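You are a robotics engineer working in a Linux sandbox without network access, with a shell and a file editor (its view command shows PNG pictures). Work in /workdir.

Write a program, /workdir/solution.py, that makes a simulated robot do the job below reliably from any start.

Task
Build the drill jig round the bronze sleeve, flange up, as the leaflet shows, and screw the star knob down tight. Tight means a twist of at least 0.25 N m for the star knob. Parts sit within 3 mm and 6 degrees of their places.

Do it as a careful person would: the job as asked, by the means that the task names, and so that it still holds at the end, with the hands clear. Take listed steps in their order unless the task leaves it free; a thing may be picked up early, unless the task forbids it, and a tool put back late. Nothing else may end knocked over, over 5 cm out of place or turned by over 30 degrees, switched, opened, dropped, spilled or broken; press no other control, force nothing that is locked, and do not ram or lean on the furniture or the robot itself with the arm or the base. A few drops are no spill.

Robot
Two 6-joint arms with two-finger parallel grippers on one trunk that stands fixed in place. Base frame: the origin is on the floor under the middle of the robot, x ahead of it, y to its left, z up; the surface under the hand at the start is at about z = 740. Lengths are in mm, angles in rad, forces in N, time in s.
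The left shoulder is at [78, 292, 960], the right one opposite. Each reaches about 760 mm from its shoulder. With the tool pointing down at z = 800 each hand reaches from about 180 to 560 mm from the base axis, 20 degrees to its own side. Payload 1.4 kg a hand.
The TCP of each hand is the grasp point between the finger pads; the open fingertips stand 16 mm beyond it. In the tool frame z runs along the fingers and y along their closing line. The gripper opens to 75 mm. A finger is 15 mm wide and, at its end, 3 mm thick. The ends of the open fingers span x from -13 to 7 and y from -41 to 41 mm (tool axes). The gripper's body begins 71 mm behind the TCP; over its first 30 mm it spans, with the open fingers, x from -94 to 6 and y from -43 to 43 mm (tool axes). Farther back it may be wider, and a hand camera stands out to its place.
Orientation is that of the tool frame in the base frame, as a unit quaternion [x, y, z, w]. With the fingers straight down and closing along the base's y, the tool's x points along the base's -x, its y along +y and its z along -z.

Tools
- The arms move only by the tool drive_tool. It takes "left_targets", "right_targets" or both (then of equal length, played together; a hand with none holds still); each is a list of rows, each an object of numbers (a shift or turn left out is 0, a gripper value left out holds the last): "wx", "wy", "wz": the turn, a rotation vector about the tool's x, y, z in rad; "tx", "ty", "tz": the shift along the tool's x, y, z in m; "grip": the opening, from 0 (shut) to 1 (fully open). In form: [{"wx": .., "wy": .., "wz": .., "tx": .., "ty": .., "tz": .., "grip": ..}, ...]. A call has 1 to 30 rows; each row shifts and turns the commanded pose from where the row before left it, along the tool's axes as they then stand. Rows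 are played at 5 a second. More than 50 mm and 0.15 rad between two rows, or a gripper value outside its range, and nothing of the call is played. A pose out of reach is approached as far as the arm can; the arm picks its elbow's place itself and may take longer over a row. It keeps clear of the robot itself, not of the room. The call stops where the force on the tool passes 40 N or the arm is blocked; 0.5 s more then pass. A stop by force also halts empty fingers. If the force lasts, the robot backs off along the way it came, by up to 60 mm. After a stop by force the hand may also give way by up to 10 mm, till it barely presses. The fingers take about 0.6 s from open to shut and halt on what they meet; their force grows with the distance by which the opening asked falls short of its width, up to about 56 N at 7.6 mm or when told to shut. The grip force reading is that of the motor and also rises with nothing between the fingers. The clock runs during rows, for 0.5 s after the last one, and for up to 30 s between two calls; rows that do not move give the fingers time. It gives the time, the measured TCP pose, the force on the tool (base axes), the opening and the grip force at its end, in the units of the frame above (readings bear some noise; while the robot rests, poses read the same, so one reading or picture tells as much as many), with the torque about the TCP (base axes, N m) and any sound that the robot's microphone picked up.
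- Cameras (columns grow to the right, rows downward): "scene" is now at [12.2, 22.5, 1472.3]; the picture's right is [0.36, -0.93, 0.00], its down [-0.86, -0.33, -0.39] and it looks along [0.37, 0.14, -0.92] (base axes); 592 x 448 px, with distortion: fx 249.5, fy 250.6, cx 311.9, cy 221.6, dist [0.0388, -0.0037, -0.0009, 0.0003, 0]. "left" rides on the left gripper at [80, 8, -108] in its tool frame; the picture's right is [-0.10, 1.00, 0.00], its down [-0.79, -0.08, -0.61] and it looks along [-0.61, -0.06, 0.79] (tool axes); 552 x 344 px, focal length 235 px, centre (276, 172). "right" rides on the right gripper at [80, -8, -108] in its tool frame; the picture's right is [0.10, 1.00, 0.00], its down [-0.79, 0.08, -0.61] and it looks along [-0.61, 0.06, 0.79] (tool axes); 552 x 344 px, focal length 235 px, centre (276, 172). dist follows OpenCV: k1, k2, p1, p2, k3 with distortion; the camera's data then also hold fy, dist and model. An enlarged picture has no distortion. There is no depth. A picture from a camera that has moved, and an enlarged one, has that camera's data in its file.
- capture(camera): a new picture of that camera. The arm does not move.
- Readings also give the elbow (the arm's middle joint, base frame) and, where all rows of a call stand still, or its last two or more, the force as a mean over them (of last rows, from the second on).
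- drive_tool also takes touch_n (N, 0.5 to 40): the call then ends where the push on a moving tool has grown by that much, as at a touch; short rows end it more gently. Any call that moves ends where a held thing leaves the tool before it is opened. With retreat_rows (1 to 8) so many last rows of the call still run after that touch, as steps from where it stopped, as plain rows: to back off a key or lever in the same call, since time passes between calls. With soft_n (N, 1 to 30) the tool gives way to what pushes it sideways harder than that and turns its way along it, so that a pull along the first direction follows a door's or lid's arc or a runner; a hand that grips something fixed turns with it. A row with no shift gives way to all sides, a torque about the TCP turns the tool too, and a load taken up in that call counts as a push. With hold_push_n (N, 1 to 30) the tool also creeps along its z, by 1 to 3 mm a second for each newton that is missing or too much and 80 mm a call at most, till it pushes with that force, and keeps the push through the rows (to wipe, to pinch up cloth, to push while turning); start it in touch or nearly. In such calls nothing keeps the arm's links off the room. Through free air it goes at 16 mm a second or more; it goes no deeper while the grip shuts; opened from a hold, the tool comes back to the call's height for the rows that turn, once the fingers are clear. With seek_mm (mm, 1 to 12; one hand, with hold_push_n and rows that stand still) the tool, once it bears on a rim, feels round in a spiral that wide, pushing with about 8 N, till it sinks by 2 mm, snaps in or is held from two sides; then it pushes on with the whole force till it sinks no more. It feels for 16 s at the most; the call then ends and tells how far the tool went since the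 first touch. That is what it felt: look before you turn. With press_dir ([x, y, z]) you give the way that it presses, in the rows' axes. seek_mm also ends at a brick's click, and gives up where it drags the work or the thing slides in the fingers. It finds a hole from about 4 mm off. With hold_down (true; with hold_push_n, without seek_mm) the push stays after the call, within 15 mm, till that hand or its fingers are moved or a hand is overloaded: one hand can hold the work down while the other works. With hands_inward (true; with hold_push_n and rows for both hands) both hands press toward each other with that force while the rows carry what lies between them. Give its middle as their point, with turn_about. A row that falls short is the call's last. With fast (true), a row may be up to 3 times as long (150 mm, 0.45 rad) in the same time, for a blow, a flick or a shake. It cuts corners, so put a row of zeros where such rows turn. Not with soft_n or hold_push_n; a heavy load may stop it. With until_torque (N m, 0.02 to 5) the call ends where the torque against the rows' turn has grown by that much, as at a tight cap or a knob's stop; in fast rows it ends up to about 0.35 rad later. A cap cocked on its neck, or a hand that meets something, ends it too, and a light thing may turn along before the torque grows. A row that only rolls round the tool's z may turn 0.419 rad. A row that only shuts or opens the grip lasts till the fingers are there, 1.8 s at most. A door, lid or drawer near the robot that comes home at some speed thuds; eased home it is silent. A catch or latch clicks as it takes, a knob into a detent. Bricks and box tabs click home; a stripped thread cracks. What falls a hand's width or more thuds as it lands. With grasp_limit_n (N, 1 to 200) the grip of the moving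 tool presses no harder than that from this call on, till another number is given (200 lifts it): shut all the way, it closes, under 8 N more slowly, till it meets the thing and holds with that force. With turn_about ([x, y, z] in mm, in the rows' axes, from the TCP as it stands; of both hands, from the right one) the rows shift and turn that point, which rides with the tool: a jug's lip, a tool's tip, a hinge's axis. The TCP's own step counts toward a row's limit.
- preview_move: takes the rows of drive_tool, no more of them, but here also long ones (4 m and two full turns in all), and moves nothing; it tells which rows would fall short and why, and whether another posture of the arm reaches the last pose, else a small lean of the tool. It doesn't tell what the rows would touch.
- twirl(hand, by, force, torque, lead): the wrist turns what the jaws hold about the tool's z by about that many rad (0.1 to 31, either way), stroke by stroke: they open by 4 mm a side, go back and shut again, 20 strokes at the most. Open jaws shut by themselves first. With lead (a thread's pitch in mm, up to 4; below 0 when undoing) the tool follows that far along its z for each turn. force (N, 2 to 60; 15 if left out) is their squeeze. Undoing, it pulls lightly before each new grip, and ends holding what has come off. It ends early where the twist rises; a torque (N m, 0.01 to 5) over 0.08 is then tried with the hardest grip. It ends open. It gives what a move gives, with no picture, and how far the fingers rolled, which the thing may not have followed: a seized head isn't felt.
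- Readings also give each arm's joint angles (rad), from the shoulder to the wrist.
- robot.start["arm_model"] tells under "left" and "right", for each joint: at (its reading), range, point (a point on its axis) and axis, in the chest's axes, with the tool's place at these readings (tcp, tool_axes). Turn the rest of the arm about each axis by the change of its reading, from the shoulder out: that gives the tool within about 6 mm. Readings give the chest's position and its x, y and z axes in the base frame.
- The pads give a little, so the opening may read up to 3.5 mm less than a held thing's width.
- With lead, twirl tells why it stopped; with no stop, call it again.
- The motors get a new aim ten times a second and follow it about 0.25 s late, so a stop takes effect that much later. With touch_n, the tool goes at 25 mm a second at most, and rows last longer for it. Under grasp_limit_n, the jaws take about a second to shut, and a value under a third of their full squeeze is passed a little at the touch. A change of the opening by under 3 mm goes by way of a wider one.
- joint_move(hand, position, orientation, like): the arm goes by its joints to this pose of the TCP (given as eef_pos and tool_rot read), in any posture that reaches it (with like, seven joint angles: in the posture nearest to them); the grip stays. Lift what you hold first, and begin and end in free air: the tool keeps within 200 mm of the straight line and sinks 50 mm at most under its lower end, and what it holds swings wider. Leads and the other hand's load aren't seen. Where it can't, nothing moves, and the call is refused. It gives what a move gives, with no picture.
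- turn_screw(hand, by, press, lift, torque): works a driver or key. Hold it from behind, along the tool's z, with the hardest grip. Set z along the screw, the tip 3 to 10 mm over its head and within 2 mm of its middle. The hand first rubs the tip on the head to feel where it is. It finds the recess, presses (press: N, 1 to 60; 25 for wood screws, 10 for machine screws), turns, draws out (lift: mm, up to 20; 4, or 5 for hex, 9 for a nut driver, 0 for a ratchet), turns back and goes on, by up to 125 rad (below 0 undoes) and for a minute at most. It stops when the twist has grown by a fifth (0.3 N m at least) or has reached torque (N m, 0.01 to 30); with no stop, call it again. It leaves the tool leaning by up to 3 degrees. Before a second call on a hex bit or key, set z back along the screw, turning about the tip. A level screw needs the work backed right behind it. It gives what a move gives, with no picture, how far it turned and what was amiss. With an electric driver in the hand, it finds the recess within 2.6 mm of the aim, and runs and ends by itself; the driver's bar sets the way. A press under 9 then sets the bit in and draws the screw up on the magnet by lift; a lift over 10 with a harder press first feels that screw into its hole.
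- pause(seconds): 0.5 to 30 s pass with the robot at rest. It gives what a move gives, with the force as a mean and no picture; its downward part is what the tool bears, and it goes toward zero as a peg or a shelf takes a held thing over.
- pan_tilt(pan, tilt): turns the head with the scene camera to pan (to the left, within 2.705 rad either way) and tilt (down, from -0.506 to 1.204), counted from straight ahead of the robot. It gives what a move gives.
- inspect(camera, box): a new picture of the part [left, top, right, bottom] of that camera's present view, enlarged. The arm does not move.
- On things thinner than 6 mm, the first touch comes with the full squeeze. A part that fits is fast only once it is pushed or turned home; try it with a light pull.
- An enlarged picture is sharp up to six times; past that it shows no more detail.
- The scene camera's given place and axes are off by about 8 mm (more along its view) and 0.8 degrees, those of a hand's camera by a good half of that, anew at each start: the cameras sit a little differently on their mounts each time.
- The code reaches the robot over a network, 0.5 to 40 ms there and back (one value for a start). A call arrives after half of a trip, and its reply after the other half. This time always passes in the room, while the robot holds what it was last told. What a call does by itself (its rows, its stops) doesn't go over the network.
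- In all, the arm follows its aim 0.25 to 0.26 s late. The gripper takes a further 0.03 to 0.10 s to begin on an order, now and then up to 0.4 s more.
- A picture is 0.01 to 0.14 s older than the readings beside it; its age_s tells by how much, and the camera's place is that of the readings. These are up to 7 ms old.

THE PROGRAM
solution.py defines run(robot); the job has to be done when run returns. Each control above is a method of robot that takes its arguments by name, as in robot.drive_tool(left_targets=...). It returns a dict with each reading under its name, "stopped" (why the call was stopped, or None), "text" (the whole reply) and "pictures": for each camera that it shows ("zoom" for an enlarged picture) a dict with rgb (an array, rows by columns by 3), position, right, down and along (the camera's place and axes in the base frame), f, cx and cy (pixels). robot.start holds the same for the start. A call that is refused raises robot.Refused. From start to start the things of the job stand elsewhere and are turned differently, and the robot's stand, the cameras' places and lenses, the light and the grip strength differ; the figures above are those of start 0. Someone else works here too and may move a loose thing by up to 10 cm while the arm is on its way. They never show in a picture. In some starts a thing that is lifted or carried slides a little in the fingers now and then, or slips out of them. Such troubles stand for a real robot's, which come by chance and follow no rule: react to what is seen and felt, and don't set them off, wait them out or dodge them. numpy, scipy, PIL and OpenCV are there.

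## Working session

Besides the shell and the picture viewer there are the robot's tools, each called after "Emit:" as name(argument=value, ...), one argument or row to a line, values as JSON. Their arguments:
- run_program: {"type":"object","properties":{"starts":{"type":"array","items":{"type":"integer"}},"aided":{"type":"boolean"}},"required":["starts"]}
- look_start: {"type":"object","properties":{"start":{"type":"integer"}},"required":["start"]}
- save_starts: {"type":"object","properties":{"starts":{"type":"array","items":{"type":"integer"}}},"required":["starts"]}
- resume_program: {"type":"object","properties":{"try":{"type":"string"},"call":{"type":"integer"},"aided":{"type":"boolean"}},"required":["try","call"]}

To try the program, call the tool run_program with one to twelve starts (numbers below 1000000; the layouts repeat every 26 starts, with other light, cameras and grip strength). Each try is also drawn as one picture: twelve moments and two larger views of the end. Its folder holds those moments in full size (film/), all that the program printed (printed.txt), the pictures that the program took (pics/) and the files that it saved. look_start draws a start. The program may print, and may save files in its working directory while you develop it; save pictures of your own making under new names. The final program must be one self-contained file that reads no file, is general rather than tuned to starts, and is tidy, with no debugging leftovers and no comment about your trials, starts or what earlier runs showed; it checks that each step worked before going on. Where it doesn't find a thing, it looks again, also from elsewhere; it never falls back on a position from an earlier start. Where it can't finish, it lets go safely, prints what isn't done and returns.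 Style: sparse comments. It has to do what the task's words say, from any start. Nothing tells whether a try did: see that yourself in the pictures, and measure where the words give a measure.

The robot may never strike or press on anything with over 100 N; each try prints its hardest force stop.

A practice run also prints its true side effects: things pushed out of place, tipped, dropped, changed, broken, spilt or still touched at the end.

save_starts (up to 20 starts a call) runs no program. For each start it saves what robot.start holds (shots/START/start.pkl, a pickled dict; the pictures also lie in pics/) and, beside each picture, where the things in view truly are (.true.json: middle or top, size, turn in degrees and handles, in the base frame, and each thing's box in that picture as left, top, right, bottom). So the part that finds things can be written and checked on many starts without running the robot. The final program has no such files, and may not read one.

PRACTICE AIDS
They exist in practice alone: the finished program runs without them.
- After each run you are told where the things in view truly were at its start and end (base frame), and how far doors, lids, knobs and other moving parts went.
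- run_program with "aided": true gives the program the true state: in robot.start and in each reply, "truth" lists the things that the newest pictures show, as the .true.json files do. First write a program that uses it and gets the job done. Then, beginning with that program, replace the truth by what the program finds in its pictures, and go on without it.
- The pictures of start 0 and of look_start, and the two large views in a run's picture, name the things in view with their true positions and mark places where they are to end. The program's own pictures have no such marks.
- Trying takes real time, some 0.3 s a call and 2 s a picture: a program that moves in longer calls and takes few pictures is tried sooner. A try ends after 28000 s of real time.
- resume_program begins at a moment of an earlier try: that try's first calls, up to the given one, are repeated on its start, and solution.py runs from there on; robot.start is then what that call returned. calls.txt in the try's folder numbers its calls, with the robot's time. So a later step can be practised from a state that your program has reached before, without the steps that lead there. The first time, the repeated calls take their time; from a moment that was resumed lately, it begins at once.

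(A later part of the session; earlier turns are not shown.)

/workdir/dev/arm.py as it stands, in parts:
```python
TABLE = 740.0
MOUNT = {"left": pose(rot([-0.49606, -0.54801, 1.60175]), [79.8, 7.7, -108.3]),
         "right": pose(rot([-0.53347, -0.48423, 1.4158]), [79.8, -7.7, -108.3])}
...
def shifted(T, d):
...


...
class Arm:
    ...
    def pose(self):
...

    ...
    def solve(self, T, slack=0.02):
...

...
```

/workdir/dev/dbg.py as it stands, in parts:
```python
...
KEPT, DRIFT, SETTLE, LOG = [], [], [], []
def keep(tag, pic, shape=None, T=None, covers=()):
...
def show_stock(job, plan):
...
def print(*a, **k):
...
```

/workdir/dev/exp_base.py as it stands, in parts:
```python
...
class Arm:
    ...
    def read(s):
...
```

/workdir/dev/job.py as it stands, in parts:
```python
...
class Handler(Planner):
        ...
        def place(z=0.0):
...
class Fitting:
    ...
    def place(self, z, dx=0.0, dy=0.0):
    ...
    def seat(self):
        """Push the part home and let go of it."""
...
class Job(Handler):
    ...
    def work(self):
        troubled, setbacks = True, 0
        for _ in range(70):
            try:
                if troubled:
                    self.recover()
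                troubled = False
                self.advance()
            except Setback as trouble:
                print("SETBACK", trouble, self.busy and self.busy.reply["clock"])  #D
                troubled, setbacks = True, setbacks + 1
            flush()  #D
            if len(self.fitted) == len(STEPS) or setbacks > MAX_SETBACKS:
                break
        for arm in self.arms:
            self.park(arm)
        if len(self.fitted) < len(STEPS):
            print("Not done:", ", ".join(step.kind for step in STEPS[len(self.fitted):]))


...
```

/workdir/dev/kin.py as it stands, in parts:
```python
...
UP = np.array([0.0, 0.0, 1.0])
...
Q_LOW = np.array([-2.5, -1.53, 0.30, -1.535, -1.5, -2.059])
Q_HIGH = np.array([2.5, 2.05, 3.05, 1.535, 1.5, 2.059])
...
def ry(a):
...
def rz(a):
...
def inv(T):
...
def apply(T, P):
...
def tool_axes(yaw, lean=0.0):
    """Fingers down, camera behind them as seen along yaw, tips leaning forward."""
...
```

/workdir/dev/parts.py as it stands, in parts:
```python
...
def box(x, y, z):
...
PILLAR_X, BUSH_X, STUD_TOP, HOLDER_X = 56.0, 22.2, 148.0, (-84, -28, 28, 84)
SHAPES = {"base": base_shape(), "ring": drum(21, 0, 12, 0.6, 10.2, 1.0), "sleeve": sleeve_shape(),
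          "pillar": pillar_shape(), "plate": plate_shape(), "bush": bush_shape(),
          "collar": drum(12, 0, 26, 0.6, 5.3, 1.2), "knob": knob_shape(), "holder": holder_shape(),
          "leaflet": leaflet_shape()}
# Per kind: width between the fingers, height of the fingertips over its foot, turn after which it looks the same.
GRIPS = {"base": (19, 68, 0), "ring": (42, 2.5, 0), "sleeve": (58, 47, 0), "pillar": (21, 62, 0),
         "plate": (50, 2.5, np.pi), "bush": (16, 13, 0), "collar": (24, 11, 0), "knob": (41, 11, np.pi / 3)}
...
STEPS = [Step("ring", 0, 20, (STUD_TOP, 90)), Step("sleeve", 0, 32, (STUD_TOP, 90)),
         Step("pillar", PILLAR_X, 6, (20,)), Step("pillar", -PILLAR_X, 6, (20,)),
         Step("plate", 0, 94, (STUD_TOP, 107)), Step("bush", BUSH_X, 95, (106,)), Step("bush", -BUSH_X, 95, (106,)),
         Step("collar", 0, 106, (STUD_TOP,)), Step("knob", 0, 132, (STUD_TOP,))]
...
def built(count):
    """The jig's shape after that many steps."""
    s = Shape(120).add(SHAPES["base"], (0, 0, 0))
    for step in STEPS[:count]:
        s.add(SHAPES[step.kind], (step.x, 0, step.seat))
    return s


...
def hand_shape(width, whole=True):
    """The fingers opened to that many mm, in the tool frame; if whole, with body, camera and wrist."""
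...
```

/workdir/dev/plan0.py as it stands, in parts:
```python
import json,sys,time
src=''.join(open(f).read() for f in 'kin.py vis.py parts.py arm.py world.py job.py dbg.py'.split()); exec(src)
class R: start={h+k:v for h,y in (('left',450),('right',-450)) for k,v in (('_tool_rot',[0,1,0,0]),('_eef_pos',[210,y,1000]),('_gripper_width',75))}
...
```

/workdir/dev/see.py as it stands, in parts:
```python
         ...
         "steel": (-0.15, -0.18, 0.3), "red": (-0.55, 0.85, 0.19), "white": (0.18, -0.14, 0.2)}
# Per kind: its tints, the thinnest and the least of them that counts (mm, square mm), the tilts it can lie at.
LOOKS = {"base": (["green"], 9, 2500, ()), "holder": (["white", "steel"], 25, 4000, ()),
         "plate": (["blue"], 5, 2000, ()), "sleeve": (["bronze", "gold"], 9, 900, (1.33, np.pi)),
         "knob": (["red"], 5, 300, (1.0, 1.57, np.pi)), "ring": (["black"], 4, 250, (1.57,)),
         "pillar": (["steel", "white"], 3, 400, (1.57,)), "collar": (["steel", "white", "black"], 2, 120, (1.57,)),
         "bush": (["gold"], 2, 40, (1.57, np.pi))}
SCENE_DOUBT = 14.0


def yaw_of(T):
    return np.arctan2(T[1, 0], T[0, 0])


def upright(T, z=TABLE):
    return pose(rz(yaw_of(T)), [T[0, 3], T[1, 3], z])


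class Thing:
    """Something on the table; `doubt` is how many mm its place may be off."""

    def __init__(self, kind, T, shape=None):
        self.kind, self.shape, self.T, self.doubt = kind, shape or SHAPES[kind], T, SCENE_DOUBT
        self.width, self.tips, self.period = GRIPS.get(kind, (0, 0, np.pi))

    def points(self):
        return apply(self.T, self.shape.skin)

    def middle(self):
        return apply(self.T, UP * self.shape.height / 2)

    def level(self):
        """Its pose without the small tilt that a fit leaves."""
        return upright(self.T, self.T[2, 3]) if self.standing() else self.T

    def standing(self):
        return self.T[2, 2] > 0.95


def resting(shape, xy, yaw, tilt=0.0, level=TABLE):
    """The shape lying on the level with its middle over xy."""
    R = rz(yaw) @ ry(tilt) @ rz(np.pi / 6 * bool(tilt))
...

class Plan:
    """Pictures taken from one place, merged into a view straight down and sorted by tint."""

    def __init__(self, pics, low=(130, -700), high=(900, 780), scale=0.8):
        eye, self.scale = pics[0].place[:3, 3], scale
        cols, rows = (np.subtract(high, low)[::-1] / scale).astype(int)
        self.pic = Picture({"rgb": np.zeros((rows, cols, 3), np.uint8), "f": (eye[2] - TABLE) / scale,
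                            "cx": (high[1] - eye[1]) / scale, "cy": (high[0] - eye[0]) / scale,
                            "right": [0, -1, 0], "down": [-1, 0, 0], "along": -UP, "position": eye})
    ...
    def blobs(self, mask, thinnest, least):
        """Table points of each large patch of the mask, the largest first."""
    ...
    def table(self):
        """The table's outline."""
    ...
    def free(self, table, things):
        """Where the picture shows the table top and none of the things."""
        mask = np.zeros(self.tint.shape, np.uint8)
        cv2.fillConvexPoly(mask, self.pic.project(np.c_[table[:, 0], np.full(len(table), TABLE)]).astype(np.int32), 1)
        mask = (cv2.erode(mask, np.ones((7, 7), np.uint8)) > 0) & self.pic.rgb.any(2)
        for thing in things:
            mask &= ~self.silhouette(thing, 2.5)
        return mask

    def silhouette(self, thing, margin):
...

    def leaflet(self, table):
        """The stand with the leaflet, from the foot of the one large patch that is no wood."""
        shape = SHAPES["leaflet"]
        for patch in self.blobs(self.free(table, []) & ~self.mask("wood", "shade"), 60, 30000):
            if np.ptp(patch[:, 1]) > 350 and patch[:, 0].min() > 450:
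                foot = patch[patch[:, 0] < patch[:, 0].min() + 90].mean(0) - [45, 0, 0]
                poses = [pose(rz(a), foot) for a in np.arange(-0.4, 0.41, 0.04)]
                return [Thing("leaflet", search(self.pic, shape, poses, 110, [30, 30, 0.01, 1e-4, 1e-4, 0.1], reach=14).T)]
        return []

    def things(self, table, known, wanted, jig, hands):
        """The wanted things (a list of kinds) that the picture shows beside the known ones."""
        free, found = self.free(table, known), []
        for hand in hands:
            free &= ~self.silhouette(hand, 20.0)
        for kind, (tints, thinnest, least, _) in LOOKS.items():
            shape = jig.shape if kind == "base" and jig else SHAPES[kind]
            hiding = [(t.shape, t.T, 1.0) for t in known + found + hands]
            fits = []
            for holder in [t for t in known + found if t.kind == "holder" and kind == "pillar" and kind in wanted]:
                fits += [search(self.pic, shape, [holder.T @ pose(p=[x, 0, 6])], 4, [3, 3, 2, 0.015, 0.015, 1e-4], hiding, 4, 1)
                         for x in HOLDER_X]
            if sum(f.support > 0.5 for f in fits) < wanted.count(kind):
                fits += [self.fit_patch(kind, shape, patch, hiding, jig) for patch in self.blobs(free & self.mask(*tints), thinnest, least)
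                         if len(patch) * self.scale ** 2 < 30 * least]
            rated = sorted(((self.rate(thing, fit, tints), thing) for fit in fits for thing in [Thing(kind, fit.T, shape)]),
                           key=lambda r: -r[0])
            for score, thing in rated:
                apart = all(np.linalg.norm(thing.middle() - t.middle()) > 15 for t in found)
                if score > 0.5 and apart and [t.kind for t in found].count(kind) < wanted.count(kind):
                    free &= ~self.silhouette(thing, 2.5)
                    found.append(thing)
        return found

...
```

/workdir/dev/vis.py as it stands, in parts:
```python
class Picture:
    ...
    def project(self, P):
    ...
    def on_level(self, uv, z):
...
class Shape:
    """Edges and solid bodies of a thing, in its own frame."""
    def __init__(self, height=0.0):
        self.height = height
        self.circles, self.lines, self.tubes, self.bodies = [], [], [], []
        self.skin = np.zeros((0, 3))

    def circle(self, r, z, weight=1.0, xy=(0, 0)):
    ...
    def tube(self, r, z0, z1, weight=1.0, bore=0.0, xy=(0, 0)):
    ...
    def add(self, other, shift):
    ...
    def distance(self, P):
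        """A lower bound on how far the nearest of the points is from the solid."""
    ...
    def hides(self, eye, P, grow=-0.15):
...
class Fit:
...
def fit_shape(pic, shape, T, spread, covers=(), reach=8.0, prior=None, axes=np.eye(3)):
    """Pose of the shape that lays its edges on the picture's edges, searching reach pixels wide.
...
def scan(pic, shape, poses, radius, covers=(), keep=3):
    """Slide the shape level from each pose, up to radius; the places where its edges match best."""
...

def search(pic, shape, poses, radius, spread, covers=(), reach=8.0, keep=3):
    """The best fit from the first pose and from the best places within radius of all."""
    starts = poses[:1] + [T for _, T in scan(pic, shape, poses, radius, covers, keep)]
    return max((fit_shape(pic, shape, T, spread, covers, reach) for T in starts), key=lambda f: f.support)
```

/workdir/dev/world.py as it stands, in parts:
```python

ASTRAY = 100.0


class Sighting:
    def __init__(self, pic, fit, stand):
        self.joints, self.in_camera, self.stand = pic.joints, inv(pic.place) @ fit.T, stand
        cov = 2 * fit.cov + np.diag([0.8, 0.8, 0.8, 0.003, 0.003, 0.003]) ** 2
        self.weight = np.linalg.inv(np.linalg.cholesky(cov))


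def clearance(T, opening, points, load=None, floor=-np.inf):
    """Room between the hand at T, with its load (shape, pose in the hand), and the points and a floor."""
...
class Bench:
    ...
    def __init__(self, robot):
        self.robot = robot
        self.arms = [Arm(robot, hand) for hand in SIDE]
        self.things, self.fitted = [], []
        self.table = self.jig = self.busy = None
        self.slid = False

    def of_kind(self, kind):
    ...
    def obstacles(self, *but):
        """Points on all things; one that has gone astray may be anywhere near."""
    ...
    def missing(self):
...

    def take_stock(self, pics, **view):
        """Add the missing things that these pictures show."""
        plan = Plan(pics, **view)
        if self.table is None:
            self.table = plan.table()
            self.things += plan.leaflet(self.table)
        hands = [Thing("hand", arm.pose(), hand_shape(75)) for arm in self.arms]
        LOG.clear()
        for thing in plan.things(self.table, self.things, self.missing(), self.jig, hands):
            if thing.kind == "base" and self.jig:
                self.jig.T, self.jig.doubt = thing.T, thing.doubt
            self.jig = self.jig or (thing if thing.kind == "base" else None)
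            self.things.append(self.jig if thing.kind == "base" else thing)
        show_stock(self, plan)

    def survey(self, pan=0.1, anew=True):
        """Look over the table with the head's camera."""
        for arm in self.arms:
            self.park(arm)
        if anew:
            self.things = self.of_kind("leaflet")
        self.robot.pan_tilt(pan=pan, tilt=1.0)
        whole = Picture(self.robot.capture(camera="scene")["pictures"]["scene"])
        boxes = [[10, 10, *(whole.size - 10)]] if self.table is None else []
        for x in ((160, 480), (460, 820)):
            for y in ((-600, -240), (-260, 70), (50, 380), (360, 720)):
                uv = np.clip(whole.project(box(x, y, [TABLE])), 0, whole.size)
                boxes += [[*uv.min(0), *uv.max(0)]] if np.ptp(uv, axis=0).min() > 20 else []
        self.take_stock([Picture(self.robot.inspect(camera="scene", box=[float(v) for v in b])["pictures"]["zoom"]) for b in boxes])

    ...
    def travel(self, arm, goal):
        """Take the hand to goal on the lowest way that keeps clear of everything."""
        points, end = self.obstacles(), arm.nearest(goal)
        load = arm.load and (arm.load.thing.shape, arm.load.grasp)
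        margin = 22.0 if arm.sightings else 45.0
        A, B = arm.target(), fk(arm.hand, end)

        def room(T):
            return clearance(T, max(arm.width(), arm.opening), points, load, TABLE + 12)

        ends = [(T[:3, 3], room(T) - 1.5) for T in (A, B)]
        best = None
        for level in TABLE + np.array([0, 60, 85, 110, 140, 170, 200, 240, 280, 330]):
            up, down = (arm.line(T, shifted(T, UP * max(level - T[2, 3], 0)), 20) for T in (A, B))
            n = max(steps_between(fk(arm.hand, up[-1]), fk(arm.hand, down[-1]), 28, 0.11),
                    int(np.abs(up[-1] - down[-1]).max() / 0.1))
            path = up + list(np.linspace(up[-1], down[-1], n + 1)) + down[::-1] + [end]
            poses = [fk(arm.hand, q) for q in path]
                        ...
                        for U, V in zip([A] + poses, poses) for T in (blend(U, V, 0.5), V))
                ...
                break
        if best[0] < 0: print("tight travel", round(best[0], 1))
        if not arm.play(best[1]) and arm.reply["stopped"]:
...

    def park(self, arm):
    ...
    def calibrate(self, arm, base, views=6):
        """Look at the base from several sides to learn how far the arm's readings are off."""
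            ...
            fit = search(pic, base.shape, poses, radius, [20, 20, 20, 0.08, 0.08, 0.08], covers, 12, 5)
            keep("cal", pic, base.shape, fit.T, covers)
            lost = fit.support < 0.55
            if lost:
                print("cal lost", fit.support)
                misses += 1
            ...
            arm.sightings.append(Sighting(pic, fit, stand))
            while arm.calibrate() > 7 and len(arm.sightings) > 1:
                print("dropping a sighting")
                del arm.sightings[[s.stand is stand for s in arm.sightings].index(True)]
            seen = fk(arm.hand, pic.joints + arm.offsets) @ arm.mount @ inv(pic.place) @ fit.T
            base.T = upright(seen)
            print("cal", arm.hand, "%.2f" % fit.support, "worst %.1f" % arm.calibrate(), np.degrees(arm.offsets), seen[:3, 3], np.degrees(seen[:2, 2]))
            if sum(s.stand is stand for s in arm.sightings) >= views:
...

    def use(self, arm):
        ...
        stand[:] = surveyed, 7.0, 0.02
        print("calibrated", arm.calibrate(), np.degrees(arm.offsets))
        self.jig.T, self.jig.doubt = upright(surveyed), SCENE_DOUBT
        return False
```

View /workdir/pics/a.png

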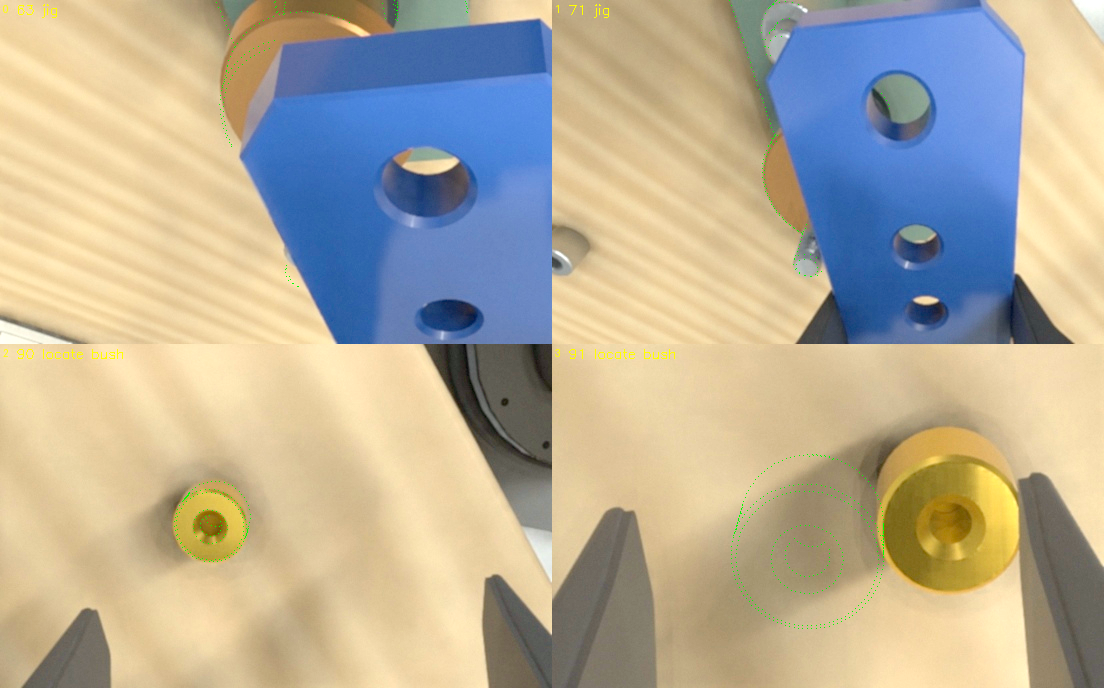

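View /workdir/pics/b.png

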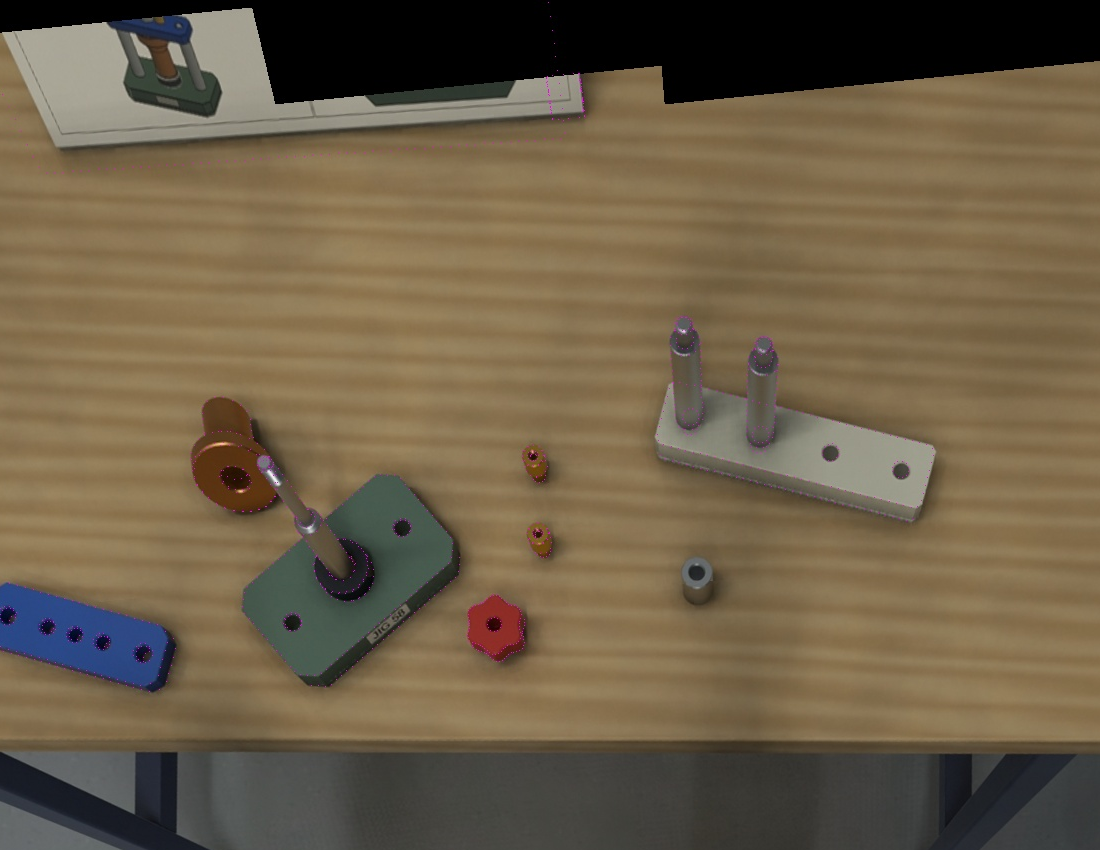

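```bash
cd /workdir/dev; cp plan.py plan_v1.py; cp job.py job_v1.py; cp see.py see_v1.py; cp world.py world_v1.py
cat > plan.py <<'EOF'


PINCH, NIP = np.array([1.0, 0.0, 7.0]), np.array([1.5, 0.0, 9.5])
BULK = hand_shape(75).skin[hand_shape(75).skin[:, 2] < -30]
LEANS = np.radians([10, 0, -13, 20, 28, 36, 44, 50])
ALL_LEANS = np.radians(np.arange(-178, 180, 4))
KNOB_REACH = 405.0
# lean: of the hand against the part's axis; turn: from the part's own frame, or the fixture's, to the frame as held.
Way = namedtuple("Way", "cost arm lean turn")
Move = namedtuple("Move", "cost thing arm lean turn spot")


def grasp_for(thing, lean):
    """The part's pose in the tool frame; a fallen part is taken with the very fingertips."""
    R = tool_axes(0, lean)
    if not thing.standing():
        return inv(pose(R, np.clip(thing.shape.height - 8.5, 8.5, 65) * UP - R @ NIP))
    drop = -((np.array([[7, 0, 15], [-3.7, 0, 15]]) - PINCH) @ R.T)[:, 2].min()
    return inv(pose(R, (thing.tips + drop) * UP - R @ PINCH))


def attitude(thing, grasp, tilt):
    """Cost and pose of the held part set on the table as near that tilt as the hand's bulk allows."""
    for miss in (0, 0.05, -0.05, 0.1, -0.1, 0.15, -0.15, 0.2, -0.2) + (0.27, -0.27) * bool(tilt):
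        for sense in (1, -1):
            T = resting(thing.shape, np.zeros(2), 0, sense * (tilt + miss))
            if apply(T @ inv(grasp), BULK)[:, 2].min() > TABLE + 5:
                return 10 * abs(miss), T
    return np.inf, None


def cheapest(options):
    return min((o for o in options if o and o[0] < np.inf), key=lambda o: o[0], default=None)


def off_reach(arm, xy, lean):
    """By how many mm a place is outside the range where the arm works best with that lean."""
    return np.maximum(np.abs(np.linalg.norm(xy - arm.shoulder, axis=-1) - 340 - 160 * np.clip(lean, 0, 0.6)) - 50, 0)


def swept(thing, shift):
    """The sides (normal and offset) of the area that a sliding thing passes over."""
    foot = thing.points()[:, :2]
    return ConvexHull(np.vstack([foot, foot + shift[:2]])).equations


def gap_to(area, points):
    return (points[:, :2] @ area[:, :2].T + area[:, 2]).max(1).min()


class Planner(Bench):
    """Weighs the ways to take, carry and fit the parts."""

    def strain(self, arm, thing, places, grasp, others, fixture=None):
        """The cost of holding a part at each of these poses, infinite if the arm cannot."""
        tools, own, joints = [P @ inv(grasp) for P in places], apply(places[0], thing.shape.skin), []
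        floor = TABLE if fixture else own[:, 2].min()
        if apply(tools[0], BULK)[:, 2].min() < floor + 3.5:
            return np.inf
        for T in tools:
            joints.append(arm.solve(T))
            if joints[-1] is None:
                return np.inf
        joints = np.array(joints)
        cost = 5 * max(0, 1.0 - joints[:, 2].min()) + 0.15 * np.abs(joints[:, 5]).max() ** 2
        cost += 6 * max(0, 0.12 - min((joints - Q_LOW).min(), (Q_HIGH - joints).min()))
        opening, others = thing.gape(10), others[others[:, 2] > floor + 2]
        room = min(clearance(T, opening, others) for T in tools)
        if room < 1.5 or clearance(tools[0], opening, own) < 1:
            return np.inf
        if fixture:
            points = fixture.points()
            high = points[points[:, 2] > places[0][2, 3] + thing.tips - 1]
            tight = min(clearance(T, w, high) for T in tools for w in (thing.width, opening))
            if tight < 3.5 or clearance(tools[0], thing.width, points) < 1.5:
                return np.inf
            eye = apply(inv(fixture.T) @ tools[-1], MOUNT[arm.hand][:3, 3])
            cost += 5 * fixture.shape.hides(eye, apply(inv(fixture.T) @ places[-1], thing.shape.skin[::3]), 1.0).mean()
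            cost += 0.4 * max(0, 9 - tight)
        return cost + 0.15 * max(0, 24 - room)

    def nearby(self, xy, *but):
        points = self.obstacles(*but)
        return points[np.hypot(*(points[:, :2] - xy[:2]).T) < 330]

    def best_pick(self, arm, thing, lean, shifts=None, but=()):
        T = thing.level()
        grasp, others = grasp_for(thing, lean), self.nearby(T[:3, 3], thing, *but)
        shifts = [0 * UP, (22 if thing.kind == "pillar" else 8) * UP] if shifts is None else shifts
        ways = [Way(self.strain(arm, thing, [shifted(T @ turn, d) for d in shifts], grasp, others), arm, lean, turn)
                for turn in thing.turns()]
        return min(ways, key=lambda w: w.cost)

    def best_fit(self, arm, thing, grasp, step, fixture):
        """Cost and turn of the best way to bring a held part to its seat."""
        heights = np.linspace(step.seat, step.entries[0] + 10, 2 + int((step.entries[0] - step.seat) / 40))
        others, T = self.nearby(fixture.T[:3, 3], thing, fixture), fixture.level()
        strokes = (0, -0.5, -1.0, -1.5) if step.kind == "knob" else (0,)
        ways = []
        for yaw in np.arange(0, 6.28, np.pi if step.kind == "plate" else np.pi / 12):
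            places = [T @ pose(rz(yaw + a), [step.x, 0, z]) for a in strokes for z in heights]
            cost = self.strain(arm, thing, places, grasp, others, fixture)
            if cost < np.inf and arm.solve(T @ pose(rz(yaw), [step.x, 0, look_height(step)]) @ inv(grasp)) is None:
                cost += 1.5
            ways.append((cost, pose(rz(yaw))))
        return min(ways, key=lambda w: w[0])

    def ways_to_fit(self, thing, step):
        leans = {"knob": [0.0], "pillar": LEANS, "bush": LEANS}.get(step.kind, LEANS[:5])
        if not thing.standing():
            leans = np.radians([44, 50, 58, 62, 68, -28, -34, -42, -48])
        ways, easy = [], 0.55 if step.kind == "pillar" else 0.36
        for arm in self.arms:
            for lean in leans:
                cost, turn = self.best_fit(arm, thing, grasp_for(thing, lean), step, self.jig)
                cost += abs(lean - 0.15) + 6 * np.clip(lean - easy, 0, 0.5) + 0.5 * (arm is not self.busy) + (not arm.sightings)
                ways += [Way(cost, arm, lean, turn)] if cost < np.inf else []
        return sorted(ways, key=lambda w: w.cost)

    def spots(self, thing, arm, lean, keep_off=None):
        """Free places on the table within the arm's easy reach, each with a rough cost."""
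        radius = min(np.hypot(*thing.shape.skin[:, :2].T).max(), 45)
        grid = np.array([(x, y) for x in range(270, 600, 25) for y in range(-550, 560, 25)], float)
        room = cKDTree(self.obstacles(thing)[:, :2]).query(grid)[0] - radius
        rim = np.array([cv2.pointPolygonTest(self.table, tuple(p), True) for p in grid]) - radius
        cost = off_reach(arm, grid, lean) / 50 + np.maximum(70 - room, 0) / 20
        cost += np.maximum(110 - rim, 0) / 40 + np.hypot(*(grid - thing.T[:2, 3]).T) / 500
        return [(c, p) for c, p, r, e in zip(cost, grid, room, rim) if r > 22 and e > 35
                and (keep_off is None or gap_to(keep_off, p[None]) > radius + 45)]

    def ways_to_place(self, arm, thing, grasp, attitude, spot):
        """Cost and pose of each way to set the held part on a spot."""
        others, ways = self.nearby(spot, thing), []
        for yaw in np.arange(0, 6.28, np.pi / 12):
            T = pose(rz(yaw), [*spot, 0]) @ attitude
            cost = self.strain(arm, thing, [T, shifted(T, 22 * UP)], grasp, others)
            if cost < np.inf and thing.shape.distance(apply(inv(T), others)) > 18:
                ways.append((cost, T))
        return sorted(ways, key=lambda w: w[0])

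    def best_ferry(self, thing, arms, sequels, keep_off=None, tilt=0.0):
        """The best move of a part to a spot and a tilt where one of the sequels (ways to go on) can take it."""
        picks, moves = [], []
        for lean in LEANS if thing.standing() else ALL_LEANS:
            askew, T = attitude(thing, grasp_for(thing, lean), tilt)
            for arm in arms if T is not None else ():
                way = self.best_pick(arm, thing, lean)
                slant = np.arccos(-(T @ inv(grasp_for(thing, lean)))[2, 2])
                picks.append((way.cost + askew + abs(slant - 0.15) + (not arm.sightings), way, T, slant))
        picks.sort(key=lambda p: p[0])
        best_of_each = [p for arm in arms for p in [p for p in picks if p[1].arm is arm and p[0] < np.inf][:2]]
        for picking, pick, held, slant in best_of_each:
            def rough(spot):
                return spot[0] + min((w.cost + off_reach(w.arm, spot[1], w.lean) / 40 for w in sequels), default=0)

            for cost, spot in sorted(self.spots(thing, pick.arm, slant, keep_off), key=rough)[:6]:
                ways = self.ways_to_place(pick.arm, thing, grasp_for(thing, pick.lean), held, spot)
                for placing, T in ways[:10 if tilt or thing.kind == "plate" else 1]:
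                    after = Thing(thing.kind, settled(thing.shape, T, tilt))
                    then = min((w.cost + self.best_pick(w.arm, after, w.lean, but=[thing]).cost for w in sequels[:4]), default=0)
                    moves.append(Move(3 + picking + 0.5 * cost + placing + then, thing, pick.arm, pick.lean, pick.turn, T))
        return cheapest(moves)

    def best_laying(self, thing, arms, keep_off=None):
        """The best move that leaves a fallen part lying so that it can be stood up next."""
        moves = []
        for tilt in [a for a in LOOKS[thing.kind].tilts if a < np.pi]:
            sequels = [Way(0, arm, lean, None) for arm in self.arms for lean in (tilt - 0.56, 0.84 - tilt)]
            moves.append(self.best_ferry(thing, arms, sequels, keep_off, tilt))
        return cheapest(moves)

    def best_move(self, step, thing, arms):
        """Straight to the jig if that is easy enough, else by way of a spot where the part can be taken anew."""
        if not thing.standing() and step.kind != "pillar":
            ways = self.ways_to_fit(Thing(thing.kind, upright(thing.T)), step)
            return self.best_ferry(thing, arms, ways) or self.best_laying(thing, arms)
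        ways = self.ways_to_fit(thing, step)
        move = cheapest(Move(w.cost + self.best_pick(w.arm, thing, w.lean).cost, thing, w.arm, w.lean, w.turn, None)
                        for w in ways if w.arm in arms)
        if not ways or (move and move.cost < 4 + ways[0].cost) or (step.kind == "pillar" and thing.standing()):
            return move
        if not thing.standing():
            ways = [w for w in ways if w.lean > 1.0 or w.lean < -0.7]
        return cheapest([move, ways and self.best_ferry(thing, arms, ways, tilt=np.pi / 2 * (not thing.standing()))])

    def best_clearing(self, thing, arms, area):
        return self.best_ferry(thing, arms, [], area) or (not thing.standing() and self.best_laying(thing, arms, area))

    def blockers(self, thing, shift):
        here, area = swept(thing, 0 * UP), swept(thing, shift)
        return [t for t in self.things if t is not thing and gap_to(area, t.points()) < min(18, gap_to(here, t.points()) - 2)]

    def pillars_fit(self, limit):
        """Whether an arm can take each pillar straight to its hole, since they cannot be stood on the table."""
        pillars = [t for t in self.of_kind("pillar") if t.standing()]
        pillars.sort(key=lambda t: -min(np.hypot(*(t.T[:2, 3] - arm.shoulder)) for arm in self.arms))
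        shape, moves = self.jig.shape, []
        for count, step in enumerate(STEPS):
            if pillars and step.kind == "pillar" and count >= self.done:
                self.jig.shape = built(count)
                moves.append(self.best_move(step, pillars[0], self.arms))
        self.jig.shape = shape
        return all(move and move.cost < limit for move in moves)

    def jig_in_reach(self):
        slack = 25 * (self.slid or self.done > 0)
        reach = min(np.hypot(*(self.jig.T[:2, 3] - arm.shoulder)) for arm in self.arms)
        return 230 - slack < reach < KNOB_REACH + slack and self.jig.T[0, 3] > 275 - slack and self.pillars_fit(10 + slack)

    def best_slide(self):
        """Where to slide the jig: the shift, the way to hold it and the things that are in the way."""
        jig, start, options = self.jig, self.jig.T, []
        corners = apply(start, box((-80, 80), (-45, 45), [0]))
        for x in range(300, 480, 20):
            for y in range(-400, 401, 20):
                shift = np.array([x - start[0, 3], y - start[1, 3], 0])
                near, far = sorted(np.hypot(*([x, y] - arm.shoulder)) for arm in self.arms)
                if not 280 < near < KNOB_REACH - 20 or not 15 < np.linalg.norm(shift) < 400:
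                    continue
                rim = min(cv2.pointPolygonTest(self.table, (p[0], p[1]), True) for p in corners + shift)
                blockers = self.blockers(jig, shift)
                if rim > 20 and not any(t.kind in ("holder", "pillar", "leaflet") for t in blockers):
                    room = gap_to(swept(Thing("base", shifted(start, shift)), 0 * UP), self.obstacles(jig, *blockers))
                    cost = np.linalg.norm(shift) / 100 + 2.5 * len(blockers) + max(near - 350, 0) / 40 + max(far - 540, 0) / 100
                    options.append((cost + max(35 - room, 0) / 15, shift, blockers))
        tried = []
        for _, shift, blockers in sorted(options, key=lambda o: o[0]):
            if len(tried) > 12 or any(np.linalg.norm(shift - other) < 35 for other in tried):
                continue
            tried.append(shift)
            shifts = np.linspace(0 * UP, shift, 2 + int(np.linalg.norm(shift) / 60))
            way = cheapest(w._replace(cost=w.cost + abs(w.lean - 0.15) + (not arm.sightings)) for arm in self.arms
                           for lean in LEANS for w in [self.best_pick(arm, jig, lean, shifts, blockers)])
            jig.T, things = shifted(start, shift), self.things
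            self.things = [t for t in things if t not in blockers]
            fits = way and self.pillars_fit(10)
            jig.T, self.things = start, things
            if fits:
                return shift, way, blockers
        return None
EOF
python3 - <<'EOF'
s=open('see.py').read()
a=s.index('# Per kind: its tints'); b=s.index('class Plan:')
s=s[:a]+'''# Per kind: its tints, the thinnest and the least of them that counts (mm, square mm), the tilts it can lie at.
Look = namedtuple("Look", "tints thinnest least tilts")
LOOKS = {"base": Look(["green"], 9, 2500, ()), "holder": Look(["white", "steel"], 25, 4000, ()),
         "plate": Look(["blue"], 5, 2000, ()), "sleeve": Look(["bronze", "gold"], 9, 900, (1.33, np.pi)),
         "knob": Look(["red"], 5, 300, (0.94, 1.57, np.pi)), "ring": Look(["black"], 4, 250, (1.57,)),
         "pillar": Look(["steel", "white"], 3, 300, (1.57, 1.36)), "collar": Look(["steel", "white", "black"], 2, 120, (1.57,)),
         "bush": Look(["gold"], 2, 40, (1.57, np.pi))}
REVERSIBLE = ("ring", "pillar", "collar")
SCENE_DOUBT = 14.0


def yaw_of(T):
    return np.arctan2(-T[0, 1], T[1, 1])


def upright(T, z=TABLE):
    return pose(rz(yaw_of(T)), [T[0, 3], T[1, 3], z])


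class Thing:
    """Something on the table; `doubt` is how many mm its place may be off."""

    def __init__(self, kind, T, shape=None):
        self.kind, self.shape, self.T, self.doubt = kind, shape or SHAPES[kind], T, SCENE_DOUBT
        self.width, self.tips, self.period = GRIPS.get(kind, (0, 0, np.pi))

    def points(self):
        return apply(self.T, self.shape.skin)

    def middle(self):
        return apply(self.T, UP * self.shape.height / 2)

    def standing(self):
        return self.T[2, 2] > 0.95

    def lying(self):
        return abs(self.T[2, 2]) < 0.95

    def level(self):
        """Its pose with the y axis level, and without the small tilt that a fit leaves."""
        axis = self.T[:3, 2]
        if self.lying():
            return pose(rz(np.arctan2(axis[1], axis[0])) @ ry(np.arccos(axis[2])), self.T[:3, 3])
        return upright(self.T, self.T[2, 3]) @ pose(ry(np.pi * (axis[2] < 0)))

    def turns(self):
        """The turns of its level frame that leave it the same to the fingers."""
        if not self.lying():
            return [pose(rz(a)) for a in np.arange(0, 6.28, self.period or np.pi / 12)]
        ends = [np.eye(4)] + [pose(ry(np.pi), self.shape.height * UP)] * (self.kind in REVERSIBLE)
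        return [end @ pose(rz(a)) for end in ends for a in (0, np.pi)]

    def gape(self, spare):
        return min(self.width + spare + 5 * (self.kind == "knob" and self.lying()), 75)


def resting(shape, xy, yaw, tilt=0.0, level=TABLE, spin=0.0):
    """The shape lying on the level with its middle over xy."""
    R = rz(yaw) @ ry(tilt) @ rz(spin)
    return pose(R, np.r_[xy - R[:2, 2] * shape.height / 2, level - (shape.skin @ R[2]).min() * bool(tilt)])


def settled(shape, T, tilt):
    """Where a part that is let go of at T comes to rest at that tilt."""
    low = apply(T, shape.skin)[:, 2].min()
    if not tilt:
        return upright(T, min(T[2, 3], low))
    return resting(shape, apply(T, UP * shape.height / 2)[:2], np.arctan2(T[1, 2], T[0, 2]), tilt, low)


def fallen_fit(pic, kind, xy, levels, radius, covers):
    """The best fit of a part that lies or stands on its head near xy."""
    shape, fits = SHAPES[kind], [Fit(np.eye(4), 0.0, 0, None)]
    for tilt in LOOKS[kind].tilts:
        yaws = np.arange(0, 1.0 if kind == "knob" else 0.1, 0.26) if tilt == np.pi else np.arange(0, 6.2, np.pi / 12)
        yaws = yaws[:12] if kind in REVERSIBLE and tilt == 1.57 else yaws
        poses = [resting(shape, xy, a, tilt, z, np.pi / 6) for z in levels for a in yaws]
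        give = 0.015 if tilt == np.pi else 0.06
        fits.append(search(pic, shape, poses, radius, [radius, radius, 6, give, give, 0.2], covers, slack=0.004))
    return max(fits, key=lambda f: f.support)


'''+s[b:]
a=s.index('    def things(self'); 
s=s[:a]+'''    def things(self, table, known, wanted, hints, hands):
        """The wanted things (a list of kinds) that the picture shows beside the known ones; hints were seen before."""
        free, found = self.free(table, hands), []
        masks = [(t, self.silhouette(t, 2.5)) for t in known]
        for kind, look in LOOKS.items():
            if kind not in wanted:
                continue
            earlier = [t for t in hints if t.kind == kind]
            shape = earlier[0].shape if earlier else SHAPES[kind]
            hiding = [(t.shape, t.T, 1.0) for t in known + found + hands]
            fits = [(0.1, search(self.pic, shape, [t.T], 30, [30, 30, 6, 0.01, 0.01, 0.1], hiding))
                    for t in earlier if t.doubt < ASTRAY and t.standing() and kind != "pillar"]
            for holder in [t for t in known + found if t.kind == "holder" and kind == "pillar"]:
                fits += [(0.1, search(self.pic, shape, [holder.T @ pose(p=[x, 0, 6])], 4, [3, 3, 2, 0.015, 0.015, 1e-4], hiding, 4, 1))
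                         for x in HOLDER_X]
            if sum(f.support > 0.6 for _, f in fits) < wanted.count(kind):
                mask = free & self.mask(*look.tints)
                for thing, taken in masks:
                    mask &= ~(taken if thing is not self.jig(known + found) else self.alike(thing, look.tints))
                fits += [(0.0, self.fit_patch(kind, shape, patch, hiding, earlier)) for patch in self.blobs(mask, look.thinnest, look.least)
                         if len(patch) * self.scale ** 2 < 30 * look.least]
            rated = [(self.rate(thing, fit, look.tints), bonus, thing) for bonus, fit in fits for thing in [Thing(kind, fit.T, shape)]]
            for score, bonus, thing in sorted(rated, key=lambda r: -r[0] - r[1]):
                apart = all(np.linalg.norm(thing.middle() - t.middle()) > 15 for t in known + found)
                if score > 0.5 - 0.1 * thing.lying() and apart and [t.kind for t in found].count(kind) < wanted.count(kind):
                    masks.append((thing, self.silhouette(thing, 2.5)))
                    found.append(thing)
        return found

    def rate(self, thing, fit, tints):
        """Slide the thing along the line of sight on to the table; how well edges and tints bear it out."""
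        eye, low = self.pic.place[:3, 3], thing.points()[:, 2].min() - 6 * (thing.kind == "pillar" and thing.standing())
        thing.T = shifted(thing.T, (thing.T[:3, 3] - eye) * (TABLE - low) / (low - eye[2]))
        tinted = ~self.mask("wood", "shade") if thing.kind == "base" else self.mask(*tints)
        own, band = self.silhouette(thing, -1.0), self.silhouette(thing, 7.0) & ~self.silhouette(thing, 2.0)
        contrast = (tinted & own).sum() / (own.sum() + 1) - (tinted & band).sum() / (band.sum() + 1) * (not thing.standing())
        LOG.append((thing.kind, round(fit.support, 2), fit.seen, fit.T[:3, 3].round(), round(fit.T[2, 2], 1), contrast))  #D
        return (fit.support - 0.1 * (not thing.standing())) * min(1, contrast / 0.45) * (fit.seen > 15)

    def fit_patch(self, kind, shape, patch, hiding, earlier):
        centre, (a, b), angle = cv2.minAreaRect(patch[:, :2].astype(np.float32))
        yaw = np.radians(angle + 90 * (a < b))
        height = 15 if kind == "base" else 10 if kind == "pillar" else 0.6 * shape.height
        xy = self.pic.on_level(self.pic.project(np.r_[centre, TABLE]), TABLE + height)[:2]
        yaws = {"knob": np.arange(0, 1, 0.26), "plate": yaw + np.array([0, -0.1, 0.1]), "holder": yaw + np.array([0, -0.1, 0.1]),
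                "base": yaw + np.array([0, -0.15, 0.15, -0.3, 0.3])}.get(kind, [0.0])
        if kind == "base" and earlier:
            yaws = yaw_of(earlier[0].T) + np.arange(-1.5, 1.51, 0.125)
        radius = 45 if kind in ("base", "holder", "pillar") else 16
        spread = [radius, radius, 6, 0.01, 0.01, 0.2 if len(yaws) > 1 else 1e-4]
        best = search(self.pic, shape, [resting(shape, xy, a) for a in yaws], radius, spread, hiding)
        if best.support < 0.72 or kind == "pillar":
            fallen = fallen_fit(self.pic, kind, xy, [TABLE], radius, hiding)
            best = fallen if fallen.support > best.support + 0.04 or kind == "pillar" else best
        return best
'''
s=s.replace('''                for thing, taken in masks:
                    mask &= ~(taken if thing is not self.jig(known + found) else self.alike(thing, look.tints))
''','''                for thing, taken in masks:
                    mask &= ~(self.jig_mask(thing, look.tints) if thing.kind == "base" else taken)
''')
s=s.replace('''    def leaflet(self, table):''','''    def jig_mask(self, jig, tints):
        """Where the picture shows the jig's stud, or one of its parts that has one of these tints."""
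        pieces = [Thing("stud", jig.T, STUD)] + [Thing(step.kind, jig.T @ pose(p=[step.x, 0, step.seat])) for step in jig.shape.steps]
        return np.any([self.silhouette(t, 3.5) for t in pieces if t.kind == "stud" or set(tints) & set(LOOKS[t.kind].tints)], 0)

    def leaflet(self, table):''')
s=s.replace('''            mask &= ~self.silhouette(thing, 2.5)
        return mask
''','''            mask &= ~self.silhouette(thing, 20.0)
        return mask
''').replace('''"""Where the picture shows the table top and none of the things."""''','''"""Where the picture shows the table top, well clear of the things."""''')
s=s.replace('''        free, found = self.free(table, hands), []
''','''        free, found = self.free(table, hands + [t for t in known if t.kind == "leaflet"]), []
''')
s=s.replace("SCENE_DOUBT = 14.0","SCENE_DOUBT, ASTRAY = 14.0, 100.0")
open('see.py','w').write(s)

s=open('vis.py').read()
a=s.index('def search(')
s=s[:a]+'''def search(pic, shape, poses, radius, spread, covers=(), reach=8.0, keep=3, slack=0.0):
    """The best fit from the first pose and from the best places within radius of all.

    slack: what each mm costs that its lowest point ends above or below that of the first pose."""
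    starts = poses[:1] + [T for _, T in scan(pic, shape, poses, radius, covers, keep)]
    level = apply(poses[0], shape.skin)[:, 2].min()
    return max((fit_shape(pic, shape, T, spread, covers, reach) for T in starts),
               key=lambda f: f.support - slack * abs(apply(f.T, shape.skin)[:, 2].min() - level))
'''
s=s.replace("        self.skin = np.zeros((0, 3))\n","        self.skin, self.steps = np.zeros((0, 3)), []\n")
open('vis.py','w').write(s)

s=open('parts.py').read()
s=s.replace('''        s.add(SHAPES[step.kind], (step.x, 0, step.seat))
    return s
''','''        s.add(SHAPES[step.kind], (step.x, 0, step.seat)).steps.append(step)
    return s


def look_height(step):
    """The height of a part's foot at which it and the fingers are clear of the jig wherever exactly that stands."""
    return max(step.entries[0] + 20, STUD_TOP + 15 - GRIPS[step.kind][1])
''')
s=s.replace('''# Per kind: width between''','''STUD = Shape().tube(9.6, 20, 90).tube(5, 90, STUD_TOP)
# Per kind: width between''')
open('parts.py','w').write(s)

s=open('world.py').read()
s=s.replace("\n\nASTRAY = 100.0\n\n\nclass Sighting","\n\nclass Sighting")
s=s.replace('''        self.things, self.fitted = [], []
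        self.table = self.jig = self.busy = None
        self.slid = False
''','''        self.things, self.hints = [], []
        self.table = self.jig = self.busy = None
        self.done, self.slid = 0, False
''').replace("STEPS[len(self.fitted):]","STEPS[self.done:]")
a=s.index('    def take_stock'); b=s.index('        self.robot.pan_tilt')
s=s[:a]+'''    def take_stock(self, pics, **view):
        """Add the missing things that these pictures show."""
        plan = Plan(pics, **view)
        if self.table is None:
            self.table = plan.table()
        if not self.things:
            self.things = plan.leaflet(self.table) or [t for t in self.hints if t.kind == "leaflet"]
        hands = [Thing("hand", arm.pose(), hand_shape(75)) for arm in self.arms]
        LOG.clear()  #D
        for thing in plan.things(self.table, self.things, self.missing(), self.hints, hands):
            if thing.kind == "base" and self.jig:
                self.jig.T, self.jig.doubt = thing.T, thing.doubt
            self.jig = self.jig or (thing if thing.kind == "base" else None)
            self.things.append(self.jig if thing.kind == "base" else thing)
        show_stock(self, plan)  #D

    def survey(self, pan=0.1, anew=True):
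        """Look over the table with the head's camera."""
        for arm in self.arms:
            self.park(arm)
        if anew:
            self.hints, self.things = [t for t in [self.jig] if t] + [t for t in self.things if t is not self.jig], []
'''+s[b:]
s=s.replace('''        if best[0] < 0: print("tight travel", round(best[0], 1))''','''        if best[0] < 0: print("tight travel", round(best[0], 1))  #D''')
for l in ['keep("cal", pic, base.shape, fit.T, covers)','print("cal lost", fit.support)','print("dropping a sighting")']:
    s=s.replace(l,l+'  #D')
s=s.replace('''np.degrees(seen[:2, 2]))''','''np.degrees(seen[:2, 2]))  #D''')
s=s.replace('''        print("calibrated", arm.calibrate(), np.degrees(arm.offsets))
''','''        arm.calibrate()
        print("calibrated", np.degrees(arm.offsets))  #D
''')
open('world.py','w').write(s)
EOF
```

```text
(no output)
```

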